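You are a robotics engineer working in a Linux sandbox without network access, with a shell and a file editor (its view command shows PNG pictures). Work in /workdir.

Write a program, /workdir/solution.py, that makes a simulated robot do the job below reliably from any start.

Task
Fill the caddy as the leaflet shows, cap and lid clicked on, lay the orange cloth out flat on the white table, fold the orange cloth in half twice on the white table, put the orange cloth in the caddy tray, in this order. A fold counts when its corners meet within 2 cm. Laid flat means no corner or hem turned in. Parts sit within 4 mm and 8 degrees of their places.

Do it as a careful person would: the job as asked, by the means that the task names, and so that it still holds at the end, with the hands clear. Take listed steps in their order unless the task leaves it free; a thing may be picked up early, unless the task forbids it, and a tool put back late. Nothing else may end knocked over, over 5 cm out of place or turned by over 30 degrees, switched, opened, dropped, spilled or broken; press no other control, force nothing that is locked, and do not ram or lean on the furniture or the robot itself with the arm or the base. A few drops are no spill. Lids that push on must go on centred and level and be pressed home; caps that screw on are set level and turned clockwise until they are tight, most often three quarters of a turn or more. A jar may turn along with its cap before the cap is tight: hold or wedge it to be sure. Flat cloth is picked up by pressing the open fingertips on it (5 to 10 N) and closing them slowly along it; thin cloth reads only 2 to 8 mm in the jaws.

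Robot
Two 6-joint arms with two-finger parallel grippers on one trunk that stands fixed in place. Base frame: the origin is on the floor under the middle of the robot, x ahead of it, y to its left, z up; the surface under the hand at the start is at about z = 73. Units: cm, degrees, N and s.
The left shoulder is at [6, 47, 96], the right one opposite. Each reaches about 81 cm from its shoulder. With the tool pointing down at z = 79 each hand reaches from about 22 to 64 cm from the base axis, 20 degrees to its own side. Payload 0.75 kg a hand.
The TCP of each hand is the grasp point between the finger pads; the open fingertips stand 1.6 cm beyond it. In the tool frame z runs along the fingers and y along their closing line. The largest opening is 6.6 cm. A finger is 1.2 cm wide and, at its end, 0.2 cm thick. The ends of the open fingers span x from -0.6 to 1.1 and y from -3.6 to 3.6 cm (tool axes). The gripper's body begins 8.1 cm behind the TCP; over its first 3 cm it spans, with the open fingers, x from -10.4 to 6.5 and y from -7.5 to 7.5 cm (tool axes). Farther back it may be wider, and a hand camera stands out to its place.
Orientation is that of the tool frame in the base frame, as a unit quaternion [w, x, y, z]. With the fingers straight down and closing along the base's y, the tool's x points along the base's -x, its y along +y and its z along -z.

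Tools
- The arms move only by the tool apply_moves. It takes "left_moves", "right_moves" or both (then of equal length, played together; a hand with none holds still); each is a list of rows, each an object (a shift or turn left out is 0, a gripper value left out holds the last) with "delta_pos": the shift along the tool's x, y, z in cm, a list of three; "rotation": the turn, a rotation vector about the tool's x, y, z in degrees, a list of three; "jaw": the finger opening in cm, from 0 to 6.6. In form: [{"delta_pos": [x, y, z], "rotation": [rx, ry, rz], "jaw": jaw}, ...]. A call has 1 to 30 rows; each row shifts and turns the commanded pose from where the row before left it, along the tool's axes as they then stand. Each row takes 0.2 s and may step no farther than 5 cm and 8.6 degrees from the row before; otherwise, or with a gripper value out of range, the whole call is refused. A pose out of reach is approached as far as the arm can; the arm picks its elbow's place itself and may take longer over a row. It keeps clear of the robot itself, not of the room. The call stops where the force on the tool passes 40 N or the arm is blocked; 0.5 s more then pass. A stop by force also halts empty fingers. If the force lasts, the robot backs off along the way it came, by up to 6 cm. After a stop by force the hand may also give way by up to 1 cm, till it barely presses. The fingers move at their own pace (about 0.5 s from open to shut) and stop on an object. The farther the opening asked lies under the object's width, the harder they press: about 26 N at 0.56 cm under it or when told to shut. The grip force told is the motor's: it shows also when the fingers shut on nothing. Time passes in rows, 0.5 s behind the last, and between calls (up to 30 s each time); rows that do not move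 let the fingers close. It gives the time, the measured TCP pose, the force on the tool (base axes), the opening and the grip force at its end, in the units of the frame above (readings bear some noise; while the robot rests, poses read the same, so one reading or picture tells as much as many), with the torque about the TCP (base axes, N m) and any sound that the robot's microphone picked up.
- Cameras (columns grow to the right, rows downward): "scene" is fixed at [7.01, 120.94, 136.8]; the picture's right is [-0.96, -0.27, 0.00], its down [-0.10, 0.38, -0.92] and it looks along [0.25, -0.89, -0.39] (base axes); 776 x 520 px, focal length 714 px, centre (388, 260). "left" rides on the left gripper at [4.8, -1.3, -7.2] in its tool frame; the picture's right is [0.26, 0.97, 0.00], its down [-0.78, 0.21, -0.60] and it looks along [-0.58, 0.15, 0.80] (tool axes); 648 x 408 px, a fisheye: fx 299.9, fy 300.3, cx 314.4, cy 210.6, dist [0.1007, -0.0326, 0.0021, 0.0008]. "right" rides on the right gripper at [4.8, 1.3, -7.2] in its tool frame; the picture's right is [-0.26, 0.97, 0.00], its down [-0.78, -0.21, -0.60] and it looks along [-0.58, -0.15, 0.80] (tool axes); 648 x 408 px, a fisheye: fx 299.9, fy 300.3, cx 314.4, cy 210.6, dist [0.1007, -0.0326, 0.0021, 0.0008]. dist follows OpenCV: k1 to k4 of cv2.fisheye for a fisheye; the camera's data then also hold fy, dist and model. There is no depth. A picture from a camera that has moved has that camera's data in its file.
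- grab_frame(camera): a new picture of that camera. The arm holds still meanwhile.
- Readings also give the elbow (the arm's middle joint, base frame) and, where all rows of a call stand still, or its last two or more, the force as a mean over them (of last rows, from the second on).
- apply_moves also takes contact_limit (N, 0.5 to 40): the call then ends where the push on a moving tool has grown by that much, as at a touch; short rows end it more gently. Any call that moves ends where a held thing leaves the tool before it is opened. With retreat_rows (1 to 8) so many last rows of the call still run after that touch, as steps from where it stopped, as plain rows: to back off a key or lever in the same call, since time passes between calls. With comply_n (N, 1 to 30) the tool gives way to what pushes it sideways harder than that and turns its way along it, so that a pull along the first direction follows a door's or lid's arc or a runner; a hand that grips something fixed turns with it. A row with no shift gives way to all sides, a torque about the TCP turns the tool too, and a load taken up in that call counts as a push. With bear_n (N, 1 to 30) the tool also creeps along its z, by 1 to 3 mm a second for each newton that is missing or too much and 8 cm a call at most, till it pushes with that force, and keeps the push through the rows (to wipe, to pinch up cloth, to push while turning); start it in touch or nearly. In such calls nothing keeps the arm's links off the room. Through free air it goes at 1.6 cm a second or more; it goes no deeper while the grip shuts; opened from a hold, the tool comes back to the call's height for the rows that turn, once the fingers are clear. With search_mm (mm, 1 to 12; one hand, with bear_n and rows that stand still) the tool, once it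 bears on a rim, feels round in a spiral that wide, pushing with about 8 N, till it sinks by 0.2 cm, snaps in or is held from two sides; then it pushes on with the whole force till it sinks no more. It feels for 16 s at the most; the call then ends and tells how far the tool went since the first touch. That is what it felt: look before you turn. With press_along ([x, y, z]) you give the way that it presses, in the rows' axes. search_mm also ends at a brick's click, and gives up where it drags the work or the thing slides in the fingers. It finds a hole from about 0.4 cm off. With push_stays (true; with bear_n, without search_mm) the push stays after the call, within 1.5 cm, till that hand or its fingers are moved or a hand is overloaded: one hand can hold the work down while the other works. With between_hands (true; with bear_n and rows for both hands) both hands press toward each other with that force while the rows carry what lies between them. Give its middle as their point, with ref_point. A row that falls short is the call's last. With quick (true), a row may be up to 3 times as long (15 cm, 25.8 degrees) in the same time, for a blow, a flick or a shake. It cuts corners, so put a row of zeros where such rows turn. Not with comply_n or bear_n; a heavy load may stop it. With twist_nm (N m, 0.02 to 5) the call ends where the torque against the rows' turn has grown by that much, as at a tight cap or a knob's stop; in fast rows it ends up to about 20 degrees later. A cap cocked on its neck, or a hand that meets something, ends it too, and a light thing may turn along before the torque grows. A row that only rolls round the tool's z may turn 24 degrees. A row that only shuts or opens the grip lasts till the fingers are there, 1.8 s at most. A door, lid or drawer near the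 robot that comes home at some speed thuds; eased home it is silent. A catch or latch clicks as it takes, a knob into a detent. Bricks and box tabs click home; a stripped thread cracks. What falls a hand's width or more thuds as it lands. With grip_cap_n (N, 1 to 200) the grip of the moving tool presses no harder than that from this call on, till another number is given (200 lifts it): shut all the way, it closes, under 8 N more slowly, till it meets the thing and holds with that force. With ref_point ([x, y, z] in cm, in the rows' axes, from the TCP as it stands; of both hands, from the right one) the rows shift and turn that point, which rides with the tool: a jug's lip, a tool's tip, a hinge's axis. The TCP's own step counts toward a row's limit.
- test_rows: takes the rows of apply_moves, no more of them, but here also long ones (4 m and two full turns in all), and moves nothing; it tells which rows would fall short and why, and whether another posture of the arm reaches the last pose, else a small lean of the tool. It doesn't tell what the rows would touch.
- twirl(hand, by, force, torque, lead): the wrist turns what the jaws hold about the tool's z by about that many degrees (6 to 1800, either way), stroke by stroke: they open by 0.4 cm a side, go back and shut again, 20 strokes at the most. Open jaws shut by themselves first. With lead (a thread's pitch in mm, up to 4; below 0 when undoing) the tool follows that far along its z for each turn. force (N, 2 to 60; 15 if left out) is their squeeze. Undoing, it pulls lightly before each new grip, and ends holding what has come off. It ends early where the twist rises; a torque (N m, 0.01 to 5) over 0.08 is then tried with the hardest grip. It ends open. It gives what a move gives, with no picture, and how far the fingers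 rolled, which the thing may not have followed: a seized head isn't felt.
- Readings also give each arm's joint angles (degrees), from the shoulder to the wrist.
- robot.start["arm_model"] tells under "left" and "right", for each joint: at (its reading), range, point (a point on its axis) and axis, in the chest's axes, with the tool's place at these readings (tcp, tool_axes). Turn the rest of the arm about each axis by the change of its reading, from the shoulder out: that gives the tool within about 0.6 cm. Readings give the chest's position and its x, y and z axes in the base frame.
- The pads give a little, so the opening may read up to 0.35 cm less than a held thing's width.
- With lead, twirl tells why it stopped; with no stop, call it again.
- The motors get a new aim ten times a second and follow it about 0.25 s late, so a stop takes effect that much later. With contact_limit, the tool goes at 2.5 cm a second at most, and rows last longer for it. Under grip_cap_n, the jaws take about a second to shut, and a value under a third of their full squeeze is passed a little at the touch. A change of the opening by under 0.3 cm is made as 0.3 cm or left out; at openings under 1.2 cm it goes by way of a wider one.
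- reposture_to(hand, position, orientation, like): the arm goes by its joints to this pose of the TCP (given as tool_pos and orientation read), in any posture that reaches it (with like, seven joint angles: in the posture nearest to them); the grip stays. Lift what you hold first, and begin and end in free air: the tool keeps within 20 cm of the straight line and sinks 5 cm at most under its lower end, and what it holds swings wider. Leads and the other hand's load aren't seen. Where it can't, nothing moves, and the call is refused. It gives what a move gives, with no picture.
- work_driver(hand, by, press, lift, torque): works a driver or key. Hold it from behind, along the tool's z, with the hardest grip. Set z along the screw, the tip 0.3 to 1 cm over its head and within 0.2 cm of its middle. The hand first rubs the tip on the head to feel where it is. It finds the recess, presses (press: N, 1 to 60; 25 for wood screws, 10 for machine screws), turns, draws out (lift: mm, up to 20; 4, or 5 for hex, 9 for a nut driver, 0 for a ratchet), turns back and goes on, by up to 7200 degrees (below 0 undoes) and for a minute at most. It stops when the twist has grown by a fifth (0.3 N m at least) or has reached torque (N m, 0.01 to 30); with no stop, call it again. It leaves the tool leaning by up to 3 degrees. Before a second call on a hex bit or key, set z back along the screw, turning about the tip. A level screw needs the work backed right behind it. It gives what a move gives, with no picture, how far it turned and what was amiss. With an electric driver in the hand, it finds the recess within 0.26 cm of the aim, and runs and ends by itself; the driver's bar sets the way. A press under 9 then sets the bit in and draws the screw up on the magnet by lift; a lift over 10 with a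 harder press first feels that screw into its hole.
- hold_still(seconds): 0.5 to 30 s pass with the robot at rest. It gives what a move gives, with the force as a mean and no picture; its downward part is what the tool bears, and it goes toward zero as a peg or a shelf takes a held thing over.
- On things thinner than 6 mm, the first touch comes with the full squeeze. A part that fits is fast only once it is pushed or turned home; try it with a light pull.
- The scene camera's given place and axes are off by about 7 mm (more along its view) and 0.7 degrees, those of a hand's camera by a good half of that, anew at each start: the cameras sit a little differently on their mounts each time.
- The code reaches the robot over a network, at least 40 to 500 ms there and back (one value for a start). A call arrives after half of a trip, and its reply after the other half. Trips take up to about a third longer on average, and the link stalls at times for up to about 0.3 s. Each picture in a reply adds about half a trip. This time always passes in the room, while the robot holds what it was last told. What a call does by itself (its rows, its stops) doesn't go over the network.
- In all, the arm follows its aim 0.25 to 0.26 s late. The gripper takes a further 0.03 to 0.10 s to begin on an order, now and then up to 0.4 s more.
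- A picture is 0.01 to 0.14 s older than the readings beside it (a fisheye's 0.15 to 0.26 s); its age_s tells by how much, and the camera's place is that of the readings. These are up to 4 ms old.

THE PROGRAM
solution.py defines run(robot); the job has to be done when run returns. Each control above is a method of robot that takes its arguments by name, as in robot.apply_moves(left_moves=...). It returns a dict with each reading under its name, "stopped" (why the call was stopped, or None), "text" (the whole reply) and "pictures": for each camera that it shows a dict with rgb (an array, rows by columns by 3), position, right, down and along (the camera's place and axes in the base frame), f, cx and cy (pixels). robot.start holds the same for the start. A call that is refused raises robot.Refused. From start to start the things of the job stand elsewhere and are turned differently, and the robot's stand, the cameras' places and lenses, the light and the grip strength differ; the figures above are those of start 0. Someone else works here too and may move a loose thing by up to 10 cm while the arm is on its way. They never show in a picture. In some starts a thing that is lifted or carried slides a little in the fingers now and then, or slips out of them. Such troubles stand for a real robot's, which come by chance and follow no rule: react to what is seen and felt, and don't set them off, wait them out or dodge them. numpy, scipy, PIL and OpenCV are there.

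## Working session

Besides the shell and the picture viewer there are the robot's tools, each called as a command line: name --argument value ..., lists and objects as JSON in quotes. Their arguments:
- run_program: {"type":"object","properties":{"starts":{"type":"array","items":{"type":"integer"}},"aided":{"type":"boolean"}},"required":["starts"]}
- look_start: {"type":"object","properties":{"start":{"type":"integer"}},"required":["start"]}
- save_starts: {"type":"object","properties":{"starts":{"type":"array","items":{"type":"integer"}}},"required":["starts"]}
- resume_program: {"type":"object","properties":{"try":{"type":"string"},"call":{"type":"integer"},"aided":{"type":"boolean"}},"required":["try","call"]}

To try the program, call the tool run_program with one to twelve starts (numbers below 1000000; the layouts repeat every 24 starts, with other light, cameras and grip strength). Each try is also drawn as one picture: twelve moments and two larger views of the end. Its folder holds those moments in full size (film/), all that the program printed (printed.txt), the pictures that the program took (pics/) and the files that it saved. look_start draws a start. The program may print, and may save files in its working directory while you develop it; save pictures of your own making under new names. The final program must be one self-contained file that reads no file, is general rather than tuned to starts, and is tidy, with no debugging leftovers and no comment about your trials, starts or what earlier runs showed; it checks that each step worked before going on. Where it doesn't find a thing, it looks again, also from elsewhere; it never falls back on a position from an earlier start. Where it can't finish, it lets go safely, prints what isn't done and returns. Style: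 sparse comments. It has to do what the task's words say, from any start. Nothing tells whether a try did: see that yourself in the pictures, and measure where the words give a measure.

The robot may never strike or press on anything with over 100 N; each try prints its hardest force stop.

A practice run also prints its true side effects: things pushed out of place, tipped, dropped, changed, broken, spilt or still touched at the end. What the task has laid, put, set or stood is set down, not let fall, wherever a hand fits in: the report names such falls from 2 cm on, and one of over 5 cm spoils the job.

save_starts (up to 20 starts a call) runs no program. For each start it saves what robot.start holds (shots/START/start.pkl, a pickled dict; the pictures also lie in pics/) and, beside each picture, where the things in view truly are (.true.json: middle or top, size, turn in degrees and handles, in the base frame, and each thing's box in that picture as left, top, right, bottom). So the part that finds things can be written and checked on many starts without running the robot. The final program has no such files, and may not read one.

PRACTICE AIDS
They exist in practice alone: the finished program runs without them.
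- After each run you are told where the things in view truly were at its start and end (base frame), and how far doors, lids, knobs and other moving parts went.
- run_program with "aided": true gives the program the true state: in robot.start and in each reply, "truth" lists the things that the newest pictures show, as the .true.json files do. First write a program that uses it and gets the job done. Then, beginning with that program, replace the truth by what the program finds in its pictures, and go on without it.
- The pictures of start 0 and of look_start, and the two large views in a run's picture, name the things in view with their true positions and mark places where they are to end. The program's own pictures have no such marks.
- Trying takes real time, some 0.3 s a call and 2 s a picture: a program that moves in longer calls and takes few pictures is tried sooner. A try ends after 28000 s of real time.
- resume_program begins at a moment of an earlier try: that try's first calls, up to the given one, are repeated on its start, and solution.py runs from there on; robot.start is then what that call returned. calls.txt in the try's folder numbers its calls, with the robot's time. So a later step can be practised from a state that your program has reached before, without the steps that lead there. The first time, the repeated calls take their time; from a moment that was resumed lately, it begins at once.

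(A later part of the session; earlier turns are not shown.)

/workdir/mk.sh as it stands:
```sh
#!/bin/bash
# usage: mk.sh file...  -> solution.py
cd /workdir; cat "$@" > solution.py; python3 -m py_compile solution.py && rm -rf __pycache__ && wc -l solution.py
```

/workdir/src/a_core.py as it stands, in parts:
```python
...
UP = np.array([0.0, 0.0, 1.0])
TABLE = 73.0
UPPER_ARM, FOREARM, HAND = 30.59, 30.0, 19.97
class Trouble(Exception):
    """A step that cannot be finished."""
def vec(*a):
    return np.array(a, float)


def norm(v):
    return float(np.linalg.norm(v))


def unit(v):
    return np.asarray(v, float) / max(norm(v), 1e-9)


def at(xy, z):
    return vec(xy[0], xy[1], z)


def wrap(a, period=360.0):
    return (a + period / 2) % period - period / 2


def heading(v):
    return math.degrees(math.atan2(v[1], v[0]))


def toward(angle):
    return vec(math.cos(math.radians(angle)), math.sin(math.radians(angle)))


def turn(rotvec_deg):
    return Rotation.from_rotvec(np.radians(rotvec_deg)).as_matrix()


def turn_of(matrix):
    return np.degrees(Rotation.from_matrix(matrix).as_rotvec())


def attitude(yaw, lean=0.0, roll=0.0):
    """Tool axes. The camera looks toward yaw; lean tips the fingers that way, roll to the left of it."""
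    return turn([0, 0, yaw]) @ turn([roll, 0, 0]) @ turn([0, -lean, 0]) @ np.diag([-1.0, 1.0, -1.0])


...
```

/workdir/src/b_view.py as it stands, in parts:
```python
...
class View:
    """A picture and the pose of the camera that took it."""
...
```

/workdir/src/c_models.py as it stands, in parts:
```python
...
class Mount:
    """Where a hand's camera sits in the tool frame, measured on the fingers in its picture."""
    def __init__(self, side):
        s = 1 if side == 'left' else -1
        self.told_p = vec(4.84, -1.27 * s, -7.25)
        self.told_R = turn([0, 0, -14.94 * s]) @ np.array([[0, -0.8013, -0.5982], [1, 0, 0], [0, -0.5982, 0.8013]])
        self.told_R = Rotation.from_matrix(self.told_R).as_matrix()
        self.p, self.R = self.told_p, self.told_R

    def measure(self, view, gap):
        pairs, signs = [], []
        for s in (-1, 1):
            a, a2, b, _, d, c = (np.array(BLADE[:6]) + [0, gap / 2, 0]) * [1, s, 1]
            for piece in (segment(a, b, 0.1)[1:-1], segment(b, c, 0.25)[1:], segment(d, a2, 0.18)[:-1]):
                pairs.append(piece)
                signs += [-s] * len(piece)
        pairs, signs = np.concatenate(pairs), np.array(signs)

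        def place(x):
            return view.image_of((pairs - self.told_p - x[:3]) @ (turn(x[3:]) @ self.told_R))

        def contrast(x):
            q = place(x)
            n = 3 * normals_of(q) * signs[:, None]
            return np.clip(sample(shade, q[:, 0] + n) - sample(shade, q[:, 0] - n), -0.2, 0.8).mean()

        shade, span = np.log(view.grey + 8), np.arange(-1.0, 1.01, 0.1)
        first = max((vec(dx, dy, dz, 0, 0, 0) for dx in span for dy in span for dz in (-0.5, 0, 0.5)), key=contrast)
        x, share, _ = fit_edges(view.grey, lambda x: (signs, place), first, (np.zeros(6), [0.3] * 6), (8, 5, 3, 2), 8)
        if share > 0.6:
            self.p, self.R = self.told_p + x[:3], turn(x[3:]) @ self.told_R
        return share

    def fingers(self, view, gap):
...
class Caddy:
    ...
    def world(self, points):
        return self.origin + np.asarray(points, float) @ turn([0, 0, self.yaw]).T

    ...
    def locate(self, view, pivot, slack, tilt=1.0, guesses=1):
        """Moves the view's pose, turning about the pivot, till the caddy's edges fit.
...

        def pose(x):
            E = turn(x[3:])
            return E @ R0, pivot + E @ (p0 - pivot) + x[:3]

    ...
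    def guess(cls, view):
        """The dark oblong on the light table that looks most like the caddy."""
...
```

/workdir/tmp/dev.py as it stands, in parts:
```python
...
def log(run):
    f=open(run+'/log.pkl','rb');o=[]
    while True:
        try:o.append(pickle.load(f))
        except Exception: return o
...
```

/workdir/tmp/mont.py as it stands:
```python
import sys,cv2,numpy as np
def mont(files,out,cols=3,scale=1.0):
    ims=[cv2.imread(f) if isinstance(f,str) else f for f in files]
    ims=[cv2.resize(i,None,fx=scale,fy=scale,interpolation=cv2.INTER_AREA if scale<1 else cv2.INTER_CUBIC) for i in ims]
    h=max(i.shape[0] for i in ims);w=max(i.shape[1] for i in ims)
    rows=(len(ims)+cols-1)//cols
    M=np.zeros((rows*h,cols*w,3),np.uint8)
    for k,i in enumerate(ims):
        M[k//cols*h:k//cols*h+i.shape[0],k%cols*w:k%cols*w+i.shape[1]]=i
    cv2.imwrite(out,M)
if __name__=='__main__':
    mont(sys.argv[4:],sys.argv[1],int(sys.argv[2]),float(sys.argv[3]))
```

```bash
cd /workdir && python3 - <<'E'
import re
s=open('src/a_core.py').read()
i=s.index('def attitude(')
s=s[:i]+'''def tipped(tilt):
    return turn([tilt[1], -tilt[0], 0])


def attitude(yaw, tilt=(0, 0)):
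    """Tool axes. The camera looks toward yaw; the fingers are tipped toward tilt, by its length in degrees."""
    return tipped(tilt) @ turn([0, 0, yaw]) @ np.diag([-1.0, 1.0, -1.0])


def angles_of(R):
    tilt = math.degrees(math.acos(np.clip(-R[2, 2], -1, 1))) * unit(R[:2, 2])
    return heading(-(tipped(tilt).T @ R)[:, 0]), tilt


def pose(p, yaw, tilt=(0, 0)):
    """A hand's pose as six numbers that may be interpolated."""
    return np.r_[p, yaw, tilt].astype(float)


def axes(q):
    return attitude(q[3], q[4:])
'''
open('src/a_core.py','w').write(s)
s=open('src/c_models.py').read()
s=s.replace('def pose(x):','def placed(x):').replace('pose(x)','placed(x)')
open('src/c_models.py','w').write(s)
E
cat > src/d_arm.py <<'E'


# ---------------------------------------------------------------- the arms

class Arm:
    """One arm. Poses are true ones: the readings, corrected by what the camera has shown."""

    def __init__(self, rig, side):
        self.rig, self.side, self.sign = rig, side, 1 if side == 'left' else -1
        self.shoulder = vec(*rig.robot.start['arm_model'][side]['point'][1]) + rig.robot.start['chest position']
        self.mount = Mount(side)
        self.twist, self.shift = np.eye(3), np.zeros(3)
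        self.read(rig.robot.start)
        self.sync()

    def read(self, reply):
        w, x, y, z = reply[self.side + '_orientation']
        self.read_p, self.read_R = vec(*reply[self.side + '_tool_pos']), Rotation.from_quat([x, y, z, w]).as_matrix()
        self.gap, self.force = reply[self.side + '_finger_gap'], vec(*reply[self.side + '_force'])

    def sync(self):
        self.aim_p, self.aim_R = self.read_p, self.read_R

    @property
    def p(self):
        return self.read_p + self.shift

    @property
    def R(self):
        return self.twist @ self.read_R

    def as_pose(self, p, R):
        yaw, tilt = angles_of(R)
        return pose(p, self.azimuth(p) + wrap(yaw - self.azimuth(p)), tilt)

    @property
    def now(self):
        return self.as_pose(self.p, self.R)

    @property
    def aim(self):
        return self.as_pose(self.aim_p + self.shift, self.twist @ self.aim_R)

    def azimuth(self, p):
        return heading(p[:2] - self.shoulder[:2])

    def spare(self, q):
        """By how many cm a pose lies within reach."""
        R = self.twist.T @ axes(q)
        wrist = q[:3] - self.shift - HAND * R[:, 2] - self.shoulder
        r, z = norm(wrist[:2]), wrist[2]
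        lowest_elbow = UPPER_ARM * toward(8.7)
        outer = UPPER_ARM + FOREARM - math.hypot(r, z)
        if heading((r, z)) < 8.7:
            outer = FOREARM - norm(vec(r, z) - lowest_elbow) if r > lowest_elbow[0] else 20.0
        return min(outer, math.hypot(r, z) - 16, (168 - abs(wrap(q[3] - self.azimuth(q)))) / 5)

    def rows(self, poses, jaw=None):
        rows = []
        for q in poses:
            p, R = q[:3] - self.shift, self.twist.T @ axes(q)
            row = {'delta_pos': ((p - self.aim_p) @ self.aim_R).tolist(), 'rotation': turn_of(self.aim_R.T @ R).tolist()}
            rows.append(row if jaw is None else dict(row, jaw=float(jaw)))
            self.aim_p, self.aim_R = p, R
        return rows

    def go(self, *way, **options):
        return self.rig.go({self: way}, **options)

    def by(self, shift, **options):
        return self.go(self.aim + np.r_[shift, 0, 0, 0], **options)

    def jaw(self, opening, **options):
        return self.go(self.aim, jaw=opening, **options)

    def look(self):
        """A picture whose pose is that of the hand as corrected so far."""
        return self.placed(View(self.rig.robot.grab_frame(camera=self.side)['pictures'][self.side]))

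    def placed(self, view):
        if self.mount.share < 0.85 and self.gap > 2:
            self.mount.measure(view, self.gap)
        view.read_p, view.read_R = self.read_p, self.read_R
        view.tool_p, view.tool_R = self.p, self.R
        view.p, view.R = self.p + self.R @ self.mount.p, self.R @ self.mount.R
        view.clear &= ~self.mount.fingers(view, self.gap)
        return view

    def correct(self, view):
        """Takes the hand's true pose from a view that was located."""
        view.tool_R = view.R @ self.mount.R.T
        view.tool_p = view.p - view.tool_R @ self.mount.p
        self.twist, self.shift = view.tool_R @ view.read_R.T, view.tool_p - view.read_p


class Rig:
    def __init__(self, robot):
        self.robot = robot
        self.left, self.right = Arm(self, 'left'), Arm(self, 'right')
        self.arms = (self.left, self.right)
        self.heard = ''

    def go(self, ways, step=4.0, jaw=None, rest=0, **options):
        """Moves hands through equally many poses, in time with each other. Gives why it stopped, or None."""
        paths = {arm: [arm.aim] for arm in ways}
        for goals in zip(*ways.values()):
            spans = [goal - paths[arm][-1] for arm, goal in zip(ways, goals)]
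            n = max(1, *(math.ceil(max(norm(s[:3]) / step, norm(s[3:]) / 7.5) - 1e-6) for s in spans))
            for arm, span in zip(ways, spans):
                paths[arm] += [paths[arm][-1] + span * k / n for k in range(1, n + 1)]
        paths = {arm: path[1:] + [path[-1]] * rest for arm, path in paths.items()}
        self.heard = ''
        for k in range(0, len(next(iter(paths.values()))), 30):
            moves = {arm.side + '_moves': arm.rows(path[k:k + 30], jaw) for arm, path in paths.items()}
            reply = self.robot.apply_moves(**moves, **options)
            self.heard += reply['text']
            for arm in self.arms:
                arm.read(reply)
            if reply['stopped'] or 'bear_n' in options:
                for arm in ways:
                    arm.sync()
            if reply['stopped']:
                return reply['stopped']
        return None
E
python3 - <<'E'
s=open('/workdir/src/c_models.py').read()
s=s.replace("self.p, self.R = self.told_p, self.told_R\n","self.p, self.R, self.share = self.told_p, self.told_R, 0.6\n")
s=s.replace("""        if share > 0.6:
            self.p, self.R = self.told_p + x[:3], turn(x[3:]) @ self.told_R
        return share
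""","""        if share > self.share:
            self.p, self.R, self.share = self.told_p + x[:3], turn(x[3:]) @ self.told_R, share
""")
open('/workdir/src/c_models.py','w').write(s)
E
python3 - <<'E'
exec(open('/workdir/tmp/dev.py').read())
R=attitude(30,vec(10,0)); print(R, angles_of(R))
R=attitude(-130,vec(10,-50)); print(angles_of(R))
for e in log('/workdir/runs/005_start2')[:6]: print(e[0],e[1],str(e[2])[:200],e[3].get('text')[:900],'\n')
E
```

```text
[[-0.85 -0.49  0.17]
 [-0.5   0.87  0.  ]
 [-0.15 -0.09 -0.98]] (29.999999999999993, array([10.,  0.]))
(-130.0, array([ 10., -50.]))
0 start {} time: 0.0
left_tool_pos: [28.52, 4.9, 105.28]
left_orientation: [-0.005, 0.001, 1.0, 0.01]
left_force: [0.2, -0.3, -0.2]
left_ft_torque: [0.06, 0.01, 0.02]
left_finger_gap: 6.61
left_grasp_force: 0.0
left_joint angles: [61.8, 26.2, 0.0, 54.3, 0.1, 100.8, 61.7]
left_elbow: [14.78, 30.61, 120.3]
right_tool_pos: [35.75, -21.53, 104.25]
right_orientation: [-0.008, -0.002, 1.0, -0.005]
right_force: [0.1, 0.7, 1.3]
right_ft_torque: [0.02, -0.05, 0.02]
right_finger_gap: 6.61
right_grasp_force: 0.0
right_joint angles: [40.5, 6.9, 0.0, 84.7, 0.1, 89.5, 40.3]
right_elbow: [13.29, -40.8, 125.11]
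chest position: [0.02, 0.0, 96.0]
chest axes: [[1.0, 0.0004, 0.0], [-0.0004, 1.0, 0.0], [0.0, 0.0, 1.0]] 

1 apply_moves {'left_moves': [{'delta_pos': [-1.6639539303762014, 1.8194429216204482, 2.7746746595643237], 'rotation': [0.16427151941005888, 4.204008202281786, -0.009531791193966986]}, {'delta_pos': [-1.86299405260 time: 2.2
left_tool_pos: [39.97, 17.96, 86.05]
left_orientation: [-0.261, -0.002, 0.965, -0.003]
left_force: [-4.7, 2.5, 0.4]
left_ft_torque: [0.02, -0.06, 0.03]
left_finger_gap: 6.61
left_grasp_force: 0.0
left_joint angles: [33.3, 42.6, 0.0, 68.4, 16.5, 94.7, 31.0]
left_elbow: [26.59, 33.39, 114.1]
right_tool_pos: [35.71, -21.58, 104.26]
right_orientation: [-0.009, -0.002, 1.0, -0.006]
right_force: [0.0, -1.0, -1.1]
right_ft_torque: [0.05, -0.07, -0.03]
right_finger_gap: 6.61
right_grasp_force: 0.0
right_joint angles: [40.5, 6.9, 0.0, 84.7, 0.1, 89.6, 40.3]
right_elbow: [13.29, -40.8, 125.11]
left joints allow a turn about the tool's z of: [200.0, -140.0]
chest position: [0.02, 0.0, 96.0]
chest axes: [[1.0, 0.0, 0.0], [0.0, 1.0, 0.0], [0.0, 0.0, 1.0]] 

2 grab_frame {'camera': 'left'} taken 

3 apply_moves {'left_moves': [{'delta_pos': [0.0, 0.0, 0.0], 'rotation': [0.0, 0.0, 0.0], 'jaw': 4.5}, {}, {}, {}]} time: 3.8
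left_tool_pos: [39.99, 17.94, 86.04]
left_orientation: [-0.261, 0.001, 0.965, -0.003]
left_force: [-3.4, 1.6, 0.6]
left_mean force: [-3.63, 2.27, 0.53]
left_ft_torque: [0.0, 0.08, 0.02]
left_finger_gap: 4.5
left_grasp_force: 0.1
left_joint angles: [33.3, 42.6, 0.0, 68.4, 16.4, 94.7, 30.8]
left_elbow: [26.59, 33.39, 114.1]
right_tool_pos: [35.72, -21.57, 104.27]
right_orientation: [-0.009, -0.002, 1.0, -0.006]
right_force: [-1.1, 0.0, 0.2]
right_mean force: [-0.83, -0.61, -0.78]
right_ft_torque: [0.0, 0.0, 0.02]
right_finger_gap: 6.61
right_grasp_force: 0.1
right_joint angles: [40.5, 7.0, 0.0, 84.6, 0.1, 89.6, 40.3]
right_elbow: [13.29, -40.8, 125.11]
left joints allow a turn about the tool's z of: [200.0, -140.0]
chest position: [0.02, 0.0, 96.0]
chest axes: [[1.0, 0.0, 0.0], [0.0, 1.0, 0.0], [0.0, 0.0, 1.0]] 

4 grab_frame {'camera': 'left'} taken 

5 apply_moves {'left_moves': [{'delta_pos': [0.0, 0.0, 0.0], 'rotation': [0.0, 0.0, 0.0], 'jaw': 3.0}, {}, {}, {}]} time: 5.5
left_tool_pos: [40.0, 17.93, 86.03]
left_orientation: [-0.261, 0.001, 0.965, -0.003]
left_force: [-3.8, 3.1, 0.0]
left_mean force: [-3.9, 2.56, 0.42]
left_ft_torque: [0.02, -0.06, -0.01]
left_finger_gap: 3.01
left_grasp_force: 0.1
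left_joint angles: [33.3, 42.6, 0.0, 68.3, 16.4, 94.7, 30.8]
left_elbow: [26.6, 33.39, 114.0]
right_tool_pos: [35.72, -21.57, 104.27]
right_orientation: [-0.009, -0.002, 1.0, -0.006]
right_force: [-0.5, -0.1, 0.0]
right_mean force: [-0.94, -0.55, -0.48]
right_ft_torque: [0.03, -0.04, -0.03]
right_finger_gap: 6.61
right_grasp_force: 0.0
right_joint angles: [40.5, 7.0, 0.0, 84.6, 0.1, 89.6, 40.3]
right_elbow: [13.29, -40.8, 125.11]
left joints allow a turn about the tool's z of: [200.0, -140.0]
chest position: [0.02, 0.0, 96.0]
chest axes: [[1.0, 0.0, 0.0], [0.0, 1.0, 0.0], [0.0, 0.0, 1.0]] 
```

```bash
cd /workdir && cat > src/e_cell.py <<'E'


# ---------------------------------------------------------------- the work place

class Cell(Rig):
    """The arms, and the caddy by which their readings are corrected."""

    def __init__(self, robot):
        super().__init__(robot)
        self.caddy = None
        self.first = {arm: arm.placed(View(robot.start['pictures'][arm.side])) for arm in self.arms}

    def home(self, arm):
        return pose(arm.shoulder + vec(25, -3 * arm.sign, 4), 0)

    def park(self, *arms):
        ways = {}
        for arm in arms:
            if norm(arm.aim - self.home(arm)) > 3:
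                high = arm.aim
                high[2] = max(high[2], 90)
                ways[arm] = [high, self.home(arm)]
        if ways:
            self.go(ways, step=4.8)

    def facing(self, arm, p, target):
        """A pose at p that has the target in the open part of the picture."""
        yaw = arm.azimuth(p) + np.clip(wrap(heading(target - p) - arm.azimuth(p)), -150, 150)
        lean = math.degrees(math.atan2(norm((target - p)[:2]) + 4.8, p[2] + 7.2 - target[2])) - 22
        return pose(p, yaw, np.clip(lean, -15, 45) * toward(yaw))

    def sight(self, arm, view, slack, tilt, guesses=1):
        """Places a view by the caddy, and the hand with it."""
        before = view.R, view.p
        share, count = self.caddy.locate(view, view.tool_p, slack, tilt, guesses)
        if share < 0.45 or count < 90:
            view.R, view.p = before
            return False
        arm.correct(view)
        return True

    def find_caddy(self):
        arm, view = self.right, self.first[self.right]
        for p in ((34, -20, 108), (34, -40, 108), (34, -5, 108), None):
            self.caddy = Caddy.guess(view)
            if self.sight(arm, view, 3, 3.5, 8):
                return view
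            if p is None:
                raise Trouble('the caddy was not found')
            self.park(self.left)
            arm.go(pose(p, 0, (5, 0)), rest=1)
            view = arm.look()

    def settle_frame(self, views):
        """Sets the caddy where the right hand's readings agree best with the views that were placed by it."""
        seen, read = np.array([v.tool_p for v in views]), np.array([v.read_p for v in views])
        a, b = seen[:, :2] - seen[:, :2].mean(0), read[:, :2] - read[:, :2].mean(0)
        spin = turn([0, 0, heading((np.sum(a * b), np.sum(a[:, 0] * b[:, 1] - a[:, 1] * b[:, 0])))])
        shift = at(read.mean(0) - spin @ seen.mean(0), 0)
        self.caddy.origin = spin @ self.caddy.origin + shift
        self.caddy.yaw += turn_of(spin)[2]
        for view in views:
            view.R, view.p = spin @ view.R, spin @ view.p + shift
            self.right.correct(view)
E
cat > exp/common.py <<'E'

import pickle, time, os


class Logged:
    def __init__(self, robot):
        self._r = robot; self.start = robot.start; self.Refused = robot.Refused
        self._f = open('log.pkl', 'wb'); self.n = 0; self.t0 = time.time(); self.last = robot.start; self.truth = {}
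        self._dump('start', {}, robot.start)
    def _dump(self, name, kw, r):
        r = dict(r)
        for t in r.get('truth') or []: self.truth[t['name']] = t
        if r.get('pictures'):
            r['pictures'] = {c: dict(p, rgb=None) for c, p in r['pictures'].items()}
        pickle.dump((self.n, name, kw, r, time.time() - self.t0), self._f); self._f.flush()
    def __getattr__(self, name):
        fn = getattr(self._r, name)
        def call(**kw):
            r = fn(**kw); self.n += 1; self.last = r
            self._dump(name, kw, r)
            return r
        return call

np.set_printoptions(precision=2, suppress=True, linewidth=170)
START = int(os.getcwd().split('start')[-1]) if 'start' in os.getcwd() else -1


def calibrate(c, left=True):
    views = [c.find_caddy()]
    c.park(c.left)
    o = c.caddy.world([3, 0, 0])
    for d in ((-12, -10), (-10, 14)):
        c.right.go(c.facing(c.right, at(o[:2] + d, 95), o), rest=1)
        v = c.right.look()
        if c.sight(c.right, v, 2.5, 1.5, 3): views.append(v)
    c.settle_frame(views)
    print('caddy', len(views), c.caddy.origin, round(c.caddy.yaw, 1), 'R', turn_of(c.right.twist), c.right.shift)
    c.park(c.right)
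    if left:
        c.left.go(c.facing(c.left, vec(33, max(o[1] + 25, -4), 98), o), rest=1)
        print('L', c.sight(c.left, c.left.look(), 3, 3.5, 8), turn_of(c.left.twist), c.left.shift)
        c.park(c.left)


def reaching(arm, p, yaw=None, least=0):
    az = arm.azimuth(p)
    for lean in range(least, 46, 5):
        q = pose(p, az if yaw is None else az + wrap(yaw - az), lean * toward(az))
        if arm.spare(q) > 1.2: break
    return q
E
cat > exp/c1.py <<'E'

def cloth(robot):
    t = robot.truth['orange cloth']
    return np.array(t['own_corners']), t

def run(robot):
    robot = Logged(robot)
    c = Cell(robot)
    calibrate(c)
    C, t = cloth(robot)
    mid = vec(*t['centre'])
    arm, other = (c.right, c.left) if mid[1] < 0 else (c.left, c.right)
    q = reaching(arm, at(mid, 74.3)); print(q)
    arm.go(q + [0, 0, 16, 0, 0, 0], rest=1); arm.look()
    arm.go(q + [0, 0, 3, 0, 0, 0], jaw=5.0, rest=1); arm.look()
    print(arm.go(arm.aim, bear_n=6, rest=6), arm.p, arm.force)
    for j in (4, 3, 2, 1, 0): arm.go(arm.aim, jaw=j, bear_n=6)
    arm.jaw(0, rest=2); print('gap', arm.gap, arm.p)
    arm.by([0, 0, 8], step=2); 
    top = pose((42, 0, 112), arm.aim[3], arm.aim[4:])
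    arm.go(top, rest=3); print('gap', arm.gap, arm.p)
    other.go(c.facing(other, vec(36, 26 * other.sign, 100), vec(42, 0, 95)), rest=1)
    az = heading(vec(42, 0, 0) - other.p)
    other.go(pose(other.aim[:3], az, 60 * toward(az)), rest=1)
    other.look(); robot.grab_frame(camera='scene'); print(cloth(robot)[0])
    for k in range(3):
        arm.go(arm.aim + [0, 0, 0, 50, 0, 0], rest=3); other.look(); print(cloth(robot)[0].ravel())
    for k in range(2):
        arm.go(*[arm.aim + [0, 0, z, 0, 0, 0] for z in (-4, 0, -4, 0)], step=4.9, rest=3); other.look(); print(cloth(robot)[0].ravel())
E
./mk.sh src/*.py exp/common.py exp/c1.py
```

```text
792 solution.py
```

run_program --starts '[0,4]' --aided true

```text
start 0: the program ran to its end; ended at 59 s after 36 calls; force stops 0; side effects: screen cloth is still touched; picture: runs/006_start0/film.png
truly, at the start (base frame, cm): screen spray middle [31.5, -15.2, 77.8], turned 131.0 degrees; dust brush middle [28.4, -21.0, 79.1], turned -84.0 degrees; putty tin middle [28.5, -33.4, 74.8], turned -22.0 degrees; spray cap middle [34.3, 11.9, 74.5], turned 134.0 degrees; putty lid middle [36.2, -3.2, 73.6], turned 49.0 degrees; orange cloth middle [53.6, 0.9, 74.7], its own corners [[44.5, 8.4, 74.0], [47.2, 2.6, 73.1], [54.4, -11.3, 73.1], [58.9, 3.6, 75.0]], 30% lying open; white table top [56.8, 28.0, 73.0], turned -90.0 degrees; caddy tray top [45.3, -25.0, 73.6], turned -90.0 degrees; brush stand middle [28.4, -21.0, 74.2], turned -84.0 degrees; cleaning caddy middle [48.2, -25.0, 74.8], turned -90.0 degrees; leaflet middle [77.2, -3.2, 86.3], turned -91.0 degrees; green t-shirt middle [50.2, 49.2, 76.5], its own corners (two of the hem, then the upper outer ends) [[52.6, 43.1, 73.1],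 [47.9, 48.2, 73.1], [51.2, 59.9, 73.1], [54.0, 51.6, 73.1]], the middle of its top edge [52.3, 50.7, 80.7], 17% lying open
truly, at the end (base frame, cm): screen spray middle [31.5, -15.2, 77.8], turned 131.0 degrees; dust brush middle [28.4, -21.0, 79.1], turned -84.0 degrees; putty tin middle [28.5, -33.4, 74.8], turned -22.0 degrees; spray cap middle [34.3, 11.9, 74.5], turned 134.0 degrees; putty lid middle [36.2, -3.2, 73.6], turned 49.0 degrees; orange cloth middle [43.2, -0.6, 103.6], its own corners [[41.9, -1.9, 96.2], [43.4, -5.5, 95.8], [46.2, 2.2, 92.5], [40.7, -0.9, 101.4]], 13% lying open; white table top [56.8, 28.0, 73.0], turned -90.0 degrees; caddy tray top [45.3, -25.0, 73.6], turned -90.0 degrees; brush stand middle [28.4, -21.0, 74.2], turned -84.0 degrees; cleaning caddy middle [48.2, -25.0, 74.8], turned -90.0 degrees; leaflet middle [77.2, -3.2, 86.3], turned -91.0 degrees
caddy 3 [ 45.48 -25.09  73.  ] 2.4 R [ 1.78  2.07 -1.66] [ 0.26  0.3  -1.48]
L True [ 1.57 -2.63 -0.29] [-1.12 -1.05  0.01]
[ 53.6    0.9   74.3  -44.08  21.55 -20.87]
None [54.4   0.2  75.61] [-5.8  5.4  0.6]
gap 0.24 [55.45 -1.09 75.03]
gap 0.2 [ 42.11  -0.43 109.28]
[[ 40.9   3.8  92.7]
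 [ 37.5   3.2  92.4]
 [ 46.2  -6.3  93.8]
 [ 43.5   0.3 103.4]]
[ 39.6   0.7  93.5  36.3  -1.7  93.7  49.4  -2.7  94.3  42.4   0.9 103.2]
[ 40.3  -1.3  94.4  38.5  -4.7  94.3  49.5   1.1  93.2  42.1  -0.4 102.1]
[ 42.1  -2.   96.   43.1  -5.4  95.6  45.8   1.7  92.2  41.4  -1.3 101.9]
[ 41.9  -2.1  96.3  43.3  -5.7  95.9  46.3   2.   92.6  40.9  -1.1 101.6]
[ 41.8  -1.9  96.2  43.2  -5.4  95.8  46.2   2.1  92.5  40.7  -0.9 101.4]

start 4: the program ran to its end; ended at 59 s after 36 calls; force stops 0; side effects: screen cloth is still touched; picture: runs/006_start4/film.png
truly, at the start (base frame, cm): screen spray middle [33.1, -2.9, 77.8], turned 67.0 degrees; dust brush middle [31.0, -20.8, 79.1], turned -72.0 degrees; putty tin middle [29.4, -28.5, 74.8], turned -75.0 degrees; spray cap middle [38.6, 3.6, 74.5], turned 68.0 degrees; putty lid middle [30.3, -11.4, 73.6], turned 38.0 degrees; orange cloth middle [48.9, 9.7, 74.8], its own corners [[38.5, 13.6, 73.6], [43.1, 8.2, 73.1], [56.1, 2.9, 73.1], [51.9, 17.5, 74.5]], 26% lying open; white table top [56.8, 33.0, 73.0], turned -90.0 degrees; caddy tray top [45.3, -20.0, 73.6], turned -90.0 degrees; brush stand middle [31.0, -20.8, 74.2], turned -72.0 degrees; cleaning caddy middle [48.2, -20.0, 74.8], turned -90.0 degrees; leaflet middle [74.0, -4.1, 86.3], turned -90.0 degrees
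truly, at the end (base frame, cm): screen spray middle [33.1, -2.9, 77.8], turned 67.0 degrees; dust brush middle [31.0, -20.8, 79.1], turned -72.0 degrees; putty tin middle [29.4, -28.5, 74.8], turned -75.0 degrees; spray cap middle [38.6, 3.6, 74.5], turned 68.0 degrees; putty lid middle [30.3, -11.4, 73.6], turned 38.0 degrees; orange cloth middle [45.6, 4.8, 84.7], its own corners [[50.6, -1.2, 76.5], [44.0, 5.2, 80.8], [45.8, 9.9, 79.0], [42.7, 1.3, 73.1]], 16% lying open; white table top [56.8, 33.0, 73.0], turned -90.0 degrees; caddy tray top [45.3, -20.0, 73.6], turned -90.0 degrees; brush stand middle [31.0, -20.8, 74.2], turned -72.0 degrees; cleaning caddy middle [48.2, -20.0, 74.8], turned -90.0 degrees; leaflet middle [74.0, -4.1, 86.3], turned -90.0 degrees
caddy 3 [ 45.3  -19.79  73.  ] -1.0 R [-2.92 -1.68  5.05] [-0.09  0.19  0.87]
L True [-1.7  -1.84 -1.63] [ 0.46 -0.41  0.62]
[ 48.9    9.7   74.3  -40.99   0.    -0.  ]
None [49.2   9.52 75.66] [0.6 0.3 1.2]
gap 0.26 [49.35  9.41 75.47]
gap 0.22 [46.22  5.41 94.68]
[[39.4  9.7 77.5]
 [46.3  5.1 81.8]
 [45.2  0.  87.6]
 [52.3  5.1 75.2]]
[38.1  3.1 76.2 46.   6.5 80.7 48.3  2.  86.6 49.7 10.8 74.2]
[44.3 -2.3 76.7 44.4  6.5 81.  48.8  8.5 80.1 41.3  5.1 73.1]
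[50.3 -0.5 77.  43.8  5.4 81.4 45.  10.  80.1 42.2  2.2 73.1]
[50.7 -1.1 77.2 44.3  5.2 81.4 45.4  9.8 79.9 42.6  1.1 73.4]
[50.7 -0.7 76.4 44.2  5.3 80.8 45.5 10.2 79.  42.8  1.4 73.1]
```

View /workdir/runs/006_start0/film.png

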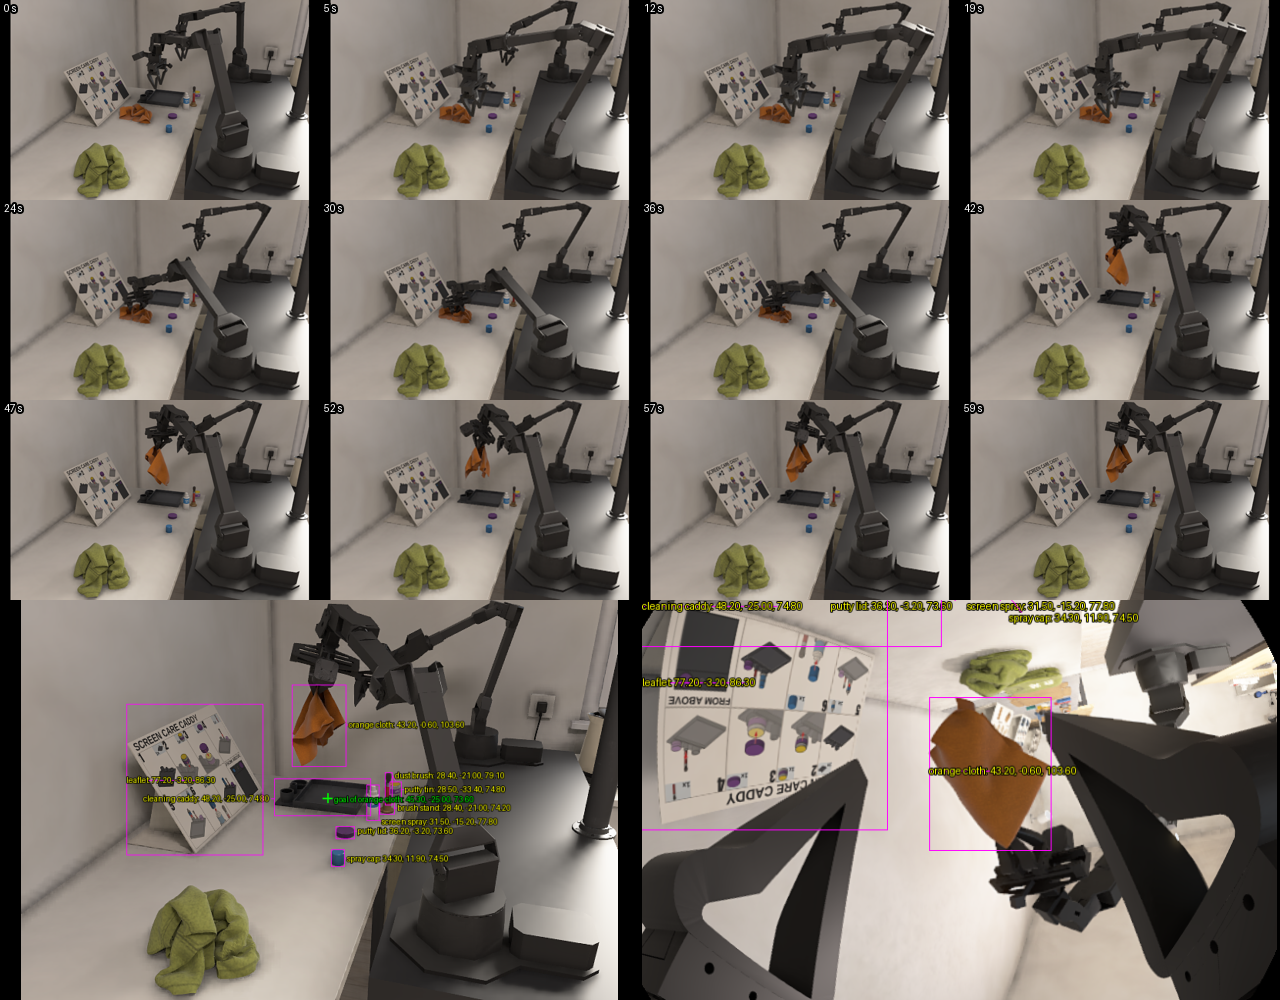

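```bash
cd /workdir && ls runs/006_start0/pics/*.png runs/006_start4/pics/*.png; cat runs/006_start4/calls.txt | tail -22 | cut -c1-220; python3 - <<'E'
exec(open('/workdir/tmp/dev.py').read())
for e in log('/workdir/runs/006_start4'):
    t=e[3]['text']
    extra=[l for l in t.split('\n') if not l.startswith(('left_','right_','chest','time'))]
    if e[1]=='apply_moves' and e[0]>12: print(e[0],e[3]['stopped'],e[3]['left_tool_pos'],extra)
E
```

```text
runs/006_start0/pics/000_left.png
runs/006_start0/pics/000_right.png
runs/006_start0/pics/000_scene.png
runs/006_start0/pics/003_right.png
runs/006_start0/pics/006_right.png
runs/006_start0/pics/010_left.png
runs/006_start0/pics/014_left.png
runs/006_start0/pics/017_left.png
runs/006_start0/pics/032_right.png
runs/006_start0/pics/033_scene.png
runs/006_start0/pics/035_right.png
runs/006_start0/pics/038_right.png
runs/006_start0/pics/040_right.png
runs/006_start0/pics/042_right.png
runs/006_start0/pics/045_right.png
runs/006_start4/pics/000_left.png
runs/006_start4/pics/000_right.png
runs/006_start4/pics/000_scene.png
runs/006_start4/pics/004_right.png
runs/006_start4/pics/006_right.png
runs/006_start4/pics/010_left.png
runs/006_start4/pics/014_left.png
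runs/006_start4/pics/016_left.png
runs/006_start4/pics/031_right.png
runs/006_start4/pics/032_scene.png
runs/006_start4/pics/034_right.png
runs/006_start4/pics/037_right.png
runs/006_start4/pics/039_right.png
runs/006_start4/pics/042_right.png
runs/006_start4/pics/044_right.png
15 27.4 s apply_moves
16 28.5 s apply_moves
17 29.6 s apply_moves
18 30.6 s apply_moves
19 36.3 s apply_moves
20 37.5 s apply_moves
21 39.0 s apply_moves
22 40.5 s apply_moves
23 43.8 s apply_moves
24 45.3 s apply_moves
25 45.4 s grab_frame
26 45.7 s grab_frame
27 48.4 s apply_moves
28 48.6 s grab_frame
29 51.3 s apply_moves
30 51.5 s grab_frame
31 54.2 s apply_moves
32 54.4 s grab_frame
33 56.6 s apply_moves
34 56.8 s grab_frame
35 59.0 s apply_moves
36 59.1 s grab_frame
14 None [48.74, 9.93, 75.04] ["left joints allow a turn about the tool's z of: [170.0, -170.0]"]
15 None [48.82, 9.87, 74.86] ["left joints allow a turn about the tool's z of: [170.0, -170.0]"]
16 None [48.8, 9.83, 74.86] ["left joints allow a turn about the tool's z of: [170.0, -170.0]"]
17 None [48.79, 9.82, 74.86] ["left joints allow a turn about the tool's z of: [170.0, -170.0]"]
18 None [48.84, 9.84, 74.87] ["left joints allow a turn about the tool's z of: [170.0, -170.0]"]
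19 None [48.89, 9.82, 74.85] ["left joints allow a turn about the tool's z of: [170.0, -170.0]"]
20 None [48.89, 9.82, 74.85] ["left joints allow a turn about the tool's z of: [170.0, -170.0]"]
21 None [48.1, 10.41, 80.35] ["left joints allow a turn about the tool's z of: [170.0, -170.0]"]
22 None [45.76, 5.82, 94.06] ['left hand out of reach, approached as far as the arm can: row 4 (row 4: the arm is stretched; short by 2.8 cm and 0.0 degrees)', "left joints allow a turn about the tool's z of: [180.0, -160.0]"]
23 None [45.57, 5.99, 93.78] ["right joints allow a turn about the tool's z of: [260.0, -80.0]"]
24 None [45.57, 5.97, 93.8] ["right joints allow a turn about the tool's z of: [290.0, -60.0]"]
27 None [45.47, 6.02, 93.1] ["left joints allow a turn about the tool's z of: [230.0, -110.0]"]
29 None [45.51, 6.06, 93.42] ["left joints allow a turn about the tool's z of: [280.0, -60.0]"]
31 None [45.55, 6.02, 93.77] ["left joints allow a turn about the tool's z of: [330.0, -10.0]"]
33 None [45.59, 5.98, 93.79] ["left joints allow a turn about the tool's z of: [330.0, -10.0]"]
35 None [45.63, 5.93, 93.23] ["left joints allow a turn about the tool's z of: [330.0, -10.0]"]
```

```bash
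cd /workdir && python3 - <<'E'
exec(open('/workdir/tmp/dev.py').read())
a=[cv2.imread(f'runs/006_start0/pics/{n}.png') for n in ('014_left','017_left')]+[cv2.imread(f'runs/006_start4/pics/{n}.png') for n in ('014_left','016_left')]
mont(a,'tmp/a.png',2,1.2)
b=[cv2.imread(f'runs/006_start0/pics/{n:03d}_right.png')[::-1,::-1][120:340,170:400] for n in (32,35,38,40)]+[cv2.imread(f'runs/006_start4/pics/{n:03d}_right.png')[::-1,::-1][160:408,170:400] for n in (31,34,37,39)]
mont(b,'tmp/b.png',4,1.7)
E
```

```text
(no output)
```

View /workdir/tmp/a.png

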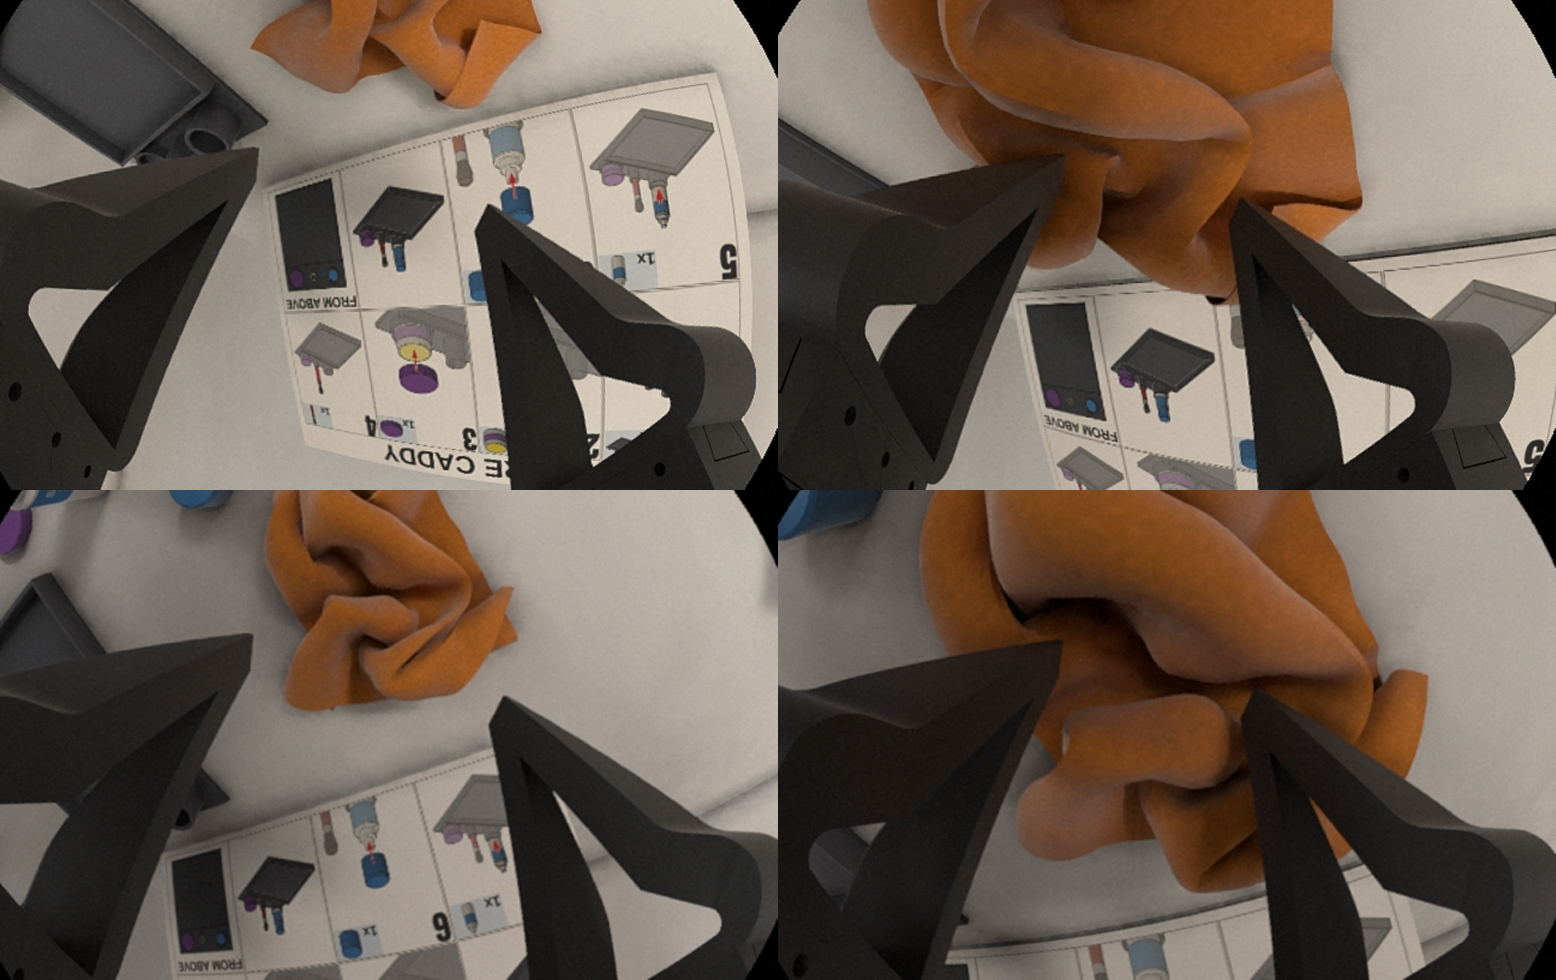

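View /workdir/tmp/b.png

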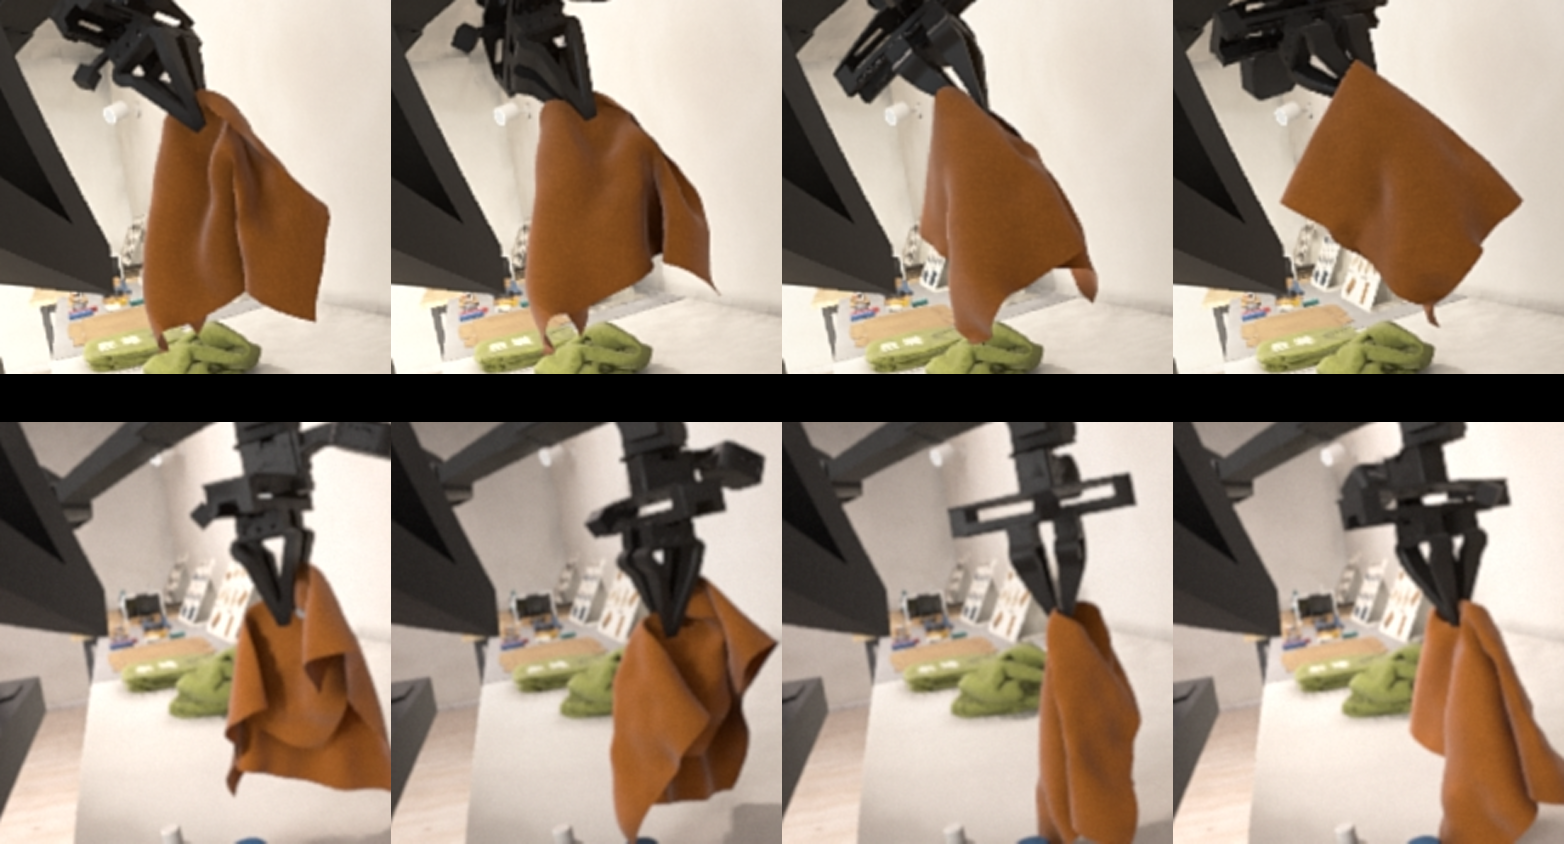

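```bash
cd /workdir && python3 - <<'E'
s=open('src/d_arm.py').read()
i=s.index("        paths = {arm: path[1:] + [path[-1]] * rest")
s=s[:i]+'''        return self.play({arm: arm.rows(path[1:] + [path[-1]] * rest, jaw) for arm, path in paths.items()}, **options)

    def play(self, rows, **options):
        self.heard = ''
        for k in range(0, max(map(len, rows.values())), 30):
            reply = self.robot.apply_moves(**{arm.side + '_moves': r[k:k + 30] for arm, r in rows.items()}, **options)
            self.heard += reply['text']
            stopped = reply['stopped'] or ('out of reach' if 'out of reach' in reply['text'] else None)
            for arm in self.arms:
                arm.read(reply)
                if arm in rows and (stopped or 'bear_n' in options):
                    arm.sync()
            if stopped:
                return stopped
        return None
'''
s=s.replace('''    def rows(self, poses, jaw=None):''','''    def reaching(self, p, yaw=None, least=0, most=45, spare=1.2):
        """The most upright pose with the fingertips at p."""
        for lean in np.arange(least, most + 0.1, 2.5):
            tilt = lean * toward(self.azimuth(p))
            q = pose(p, self.azimuth(p) + (0 if yaw is None else wrap(yaw - self.azimuth(p))), tilt)
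            q[:3] -= axes(q) @ PAD
            if self.spare(q) > spare:
                break
        return q

    @property
    def tip(self):
        return self.p + self.R @ PAD

    def rows(self, poses, jaw=None):''')
open('src/d_arm.py','w').write(s)
s=open('exp/common.py').read()
s=s[:s.index('def reaching')]
s=s.replace("            self._dump(name, kw, r)\n","            self._dump(name, kw, r)\n            if r.get('stopped') or 'out of reach' in r['text']: print(self.n, 'STOP', r.get('stopped') or [l for l in r['text'].split(chr(10)) if 'out of reach' in l][0][:20])\n")
s+='''
def cloth(robot):
    t = robot.truth['orange cloth']
    return np.array(t['own_corners']), t


def lift(z):
    return vec(0, 0, z, 0, 0, 0)


def pinch(c, arm, xy, yaw=None, opening=3.0, force=6, top=78):
    q = arm.reaching(at(xy, TABLE), yaw)
    arm.go(q + lift(top - TABLE + 4), q + lift(1.0), jaw=opening)
    rows = [{}] * 5 + [{'jaw': float(j)} for j in np.linspace(opening, 0, int(opening / 0.5) + 1)[1:]] + [{}] * 2
    c.play({arm: rows}, bear_n=force, press_along=(-UP @ arm.R).tolist())
    print('pinch', arm.side, np.round(xy, 1), 'lean', round(norm(q[4:])), '->', arm.tip, 'gap', arm.gap)


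def top_view(c, arm, target):
    d = unit(at(arm.shoulder - target, 0))
    p = at(target + 17 * d, 112)
    yaw = heading(-d)
    q = pose(p, yaw, -4 * toward(yaw))
    while arm.spare(q) < 1: q[:2] += d[:2]; q[4:] += 1.0 * toward(yaw)
    arm.go(q, jaw=6.6, rest=1, step=4.8)
    return arm.look()
'''
open('exp/common.py','w').write(s)
E
cat > exp/c2.py <<'E'

def run(robot):
    robot = Logged(robot)
    c = Cell(robot)
    calibrate(c)
    mid = vec(48, c.caddy.origin[1] + 33, 73)
    for it in range(3):
        C, t = cloth(robot)
        m = vec(*t['centre'])
        k = int(np.argmax([norm((p - m)[:2]) - 2 * (p[2] - 73) - 0.3 * max(0, p[0] - 52) for p in C]))
        g = C[k, :2] + 2.0 * unit((m - C[k])[:2])
        arm, other = (c.right, c.left) if g[1] < 0 else (c.left, c.right)
        c.park(other)
        pinch(c, arm, g, opening=3.0)
        s = arm.sign
        hi = arm.reaching(vec(52, mid[1] - 12 * s, 118), None, 0, 80)
        arm.go(arm.aim + lift(10), arm.reaching(at(arm.tip, 105), None, 0, 80), hi, rest=3)
        robot.grab_frame(camera='scene')
        C, t = cloth(robot); print('hang k', k, 'tip', arm.tip, 'gap', arm.gap, 'd', np.linalg.norm(np.roll(C, -k, 0) - arm.tip, axis=1))
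        way = [arm.reaching(vec(52, mid[1] + s * y, z), None, 0, 80) for y, z in ((-12, 110), (-2, 95), (8, 83), (16, 76), (20, 74))]
        arm.go(*way, step=3)
        arm.jaw(4, rest=2); arm.by([0, 0, 8])
        top_view(c, arm, at(cloth(robot)[0][k][:2] * 0 + mid[:2] + (3, 0), 73))
        C, t = cloth(robot); C = np.roll(C, -k, 0); print('lay', C.ravel(), t['lies_open'], 'diag', round(norm(C[0] - C[2]), 1))
E
./mk.sh src/*.py exp/common.py exp/c2.py
```

```text
823 solution.py
```

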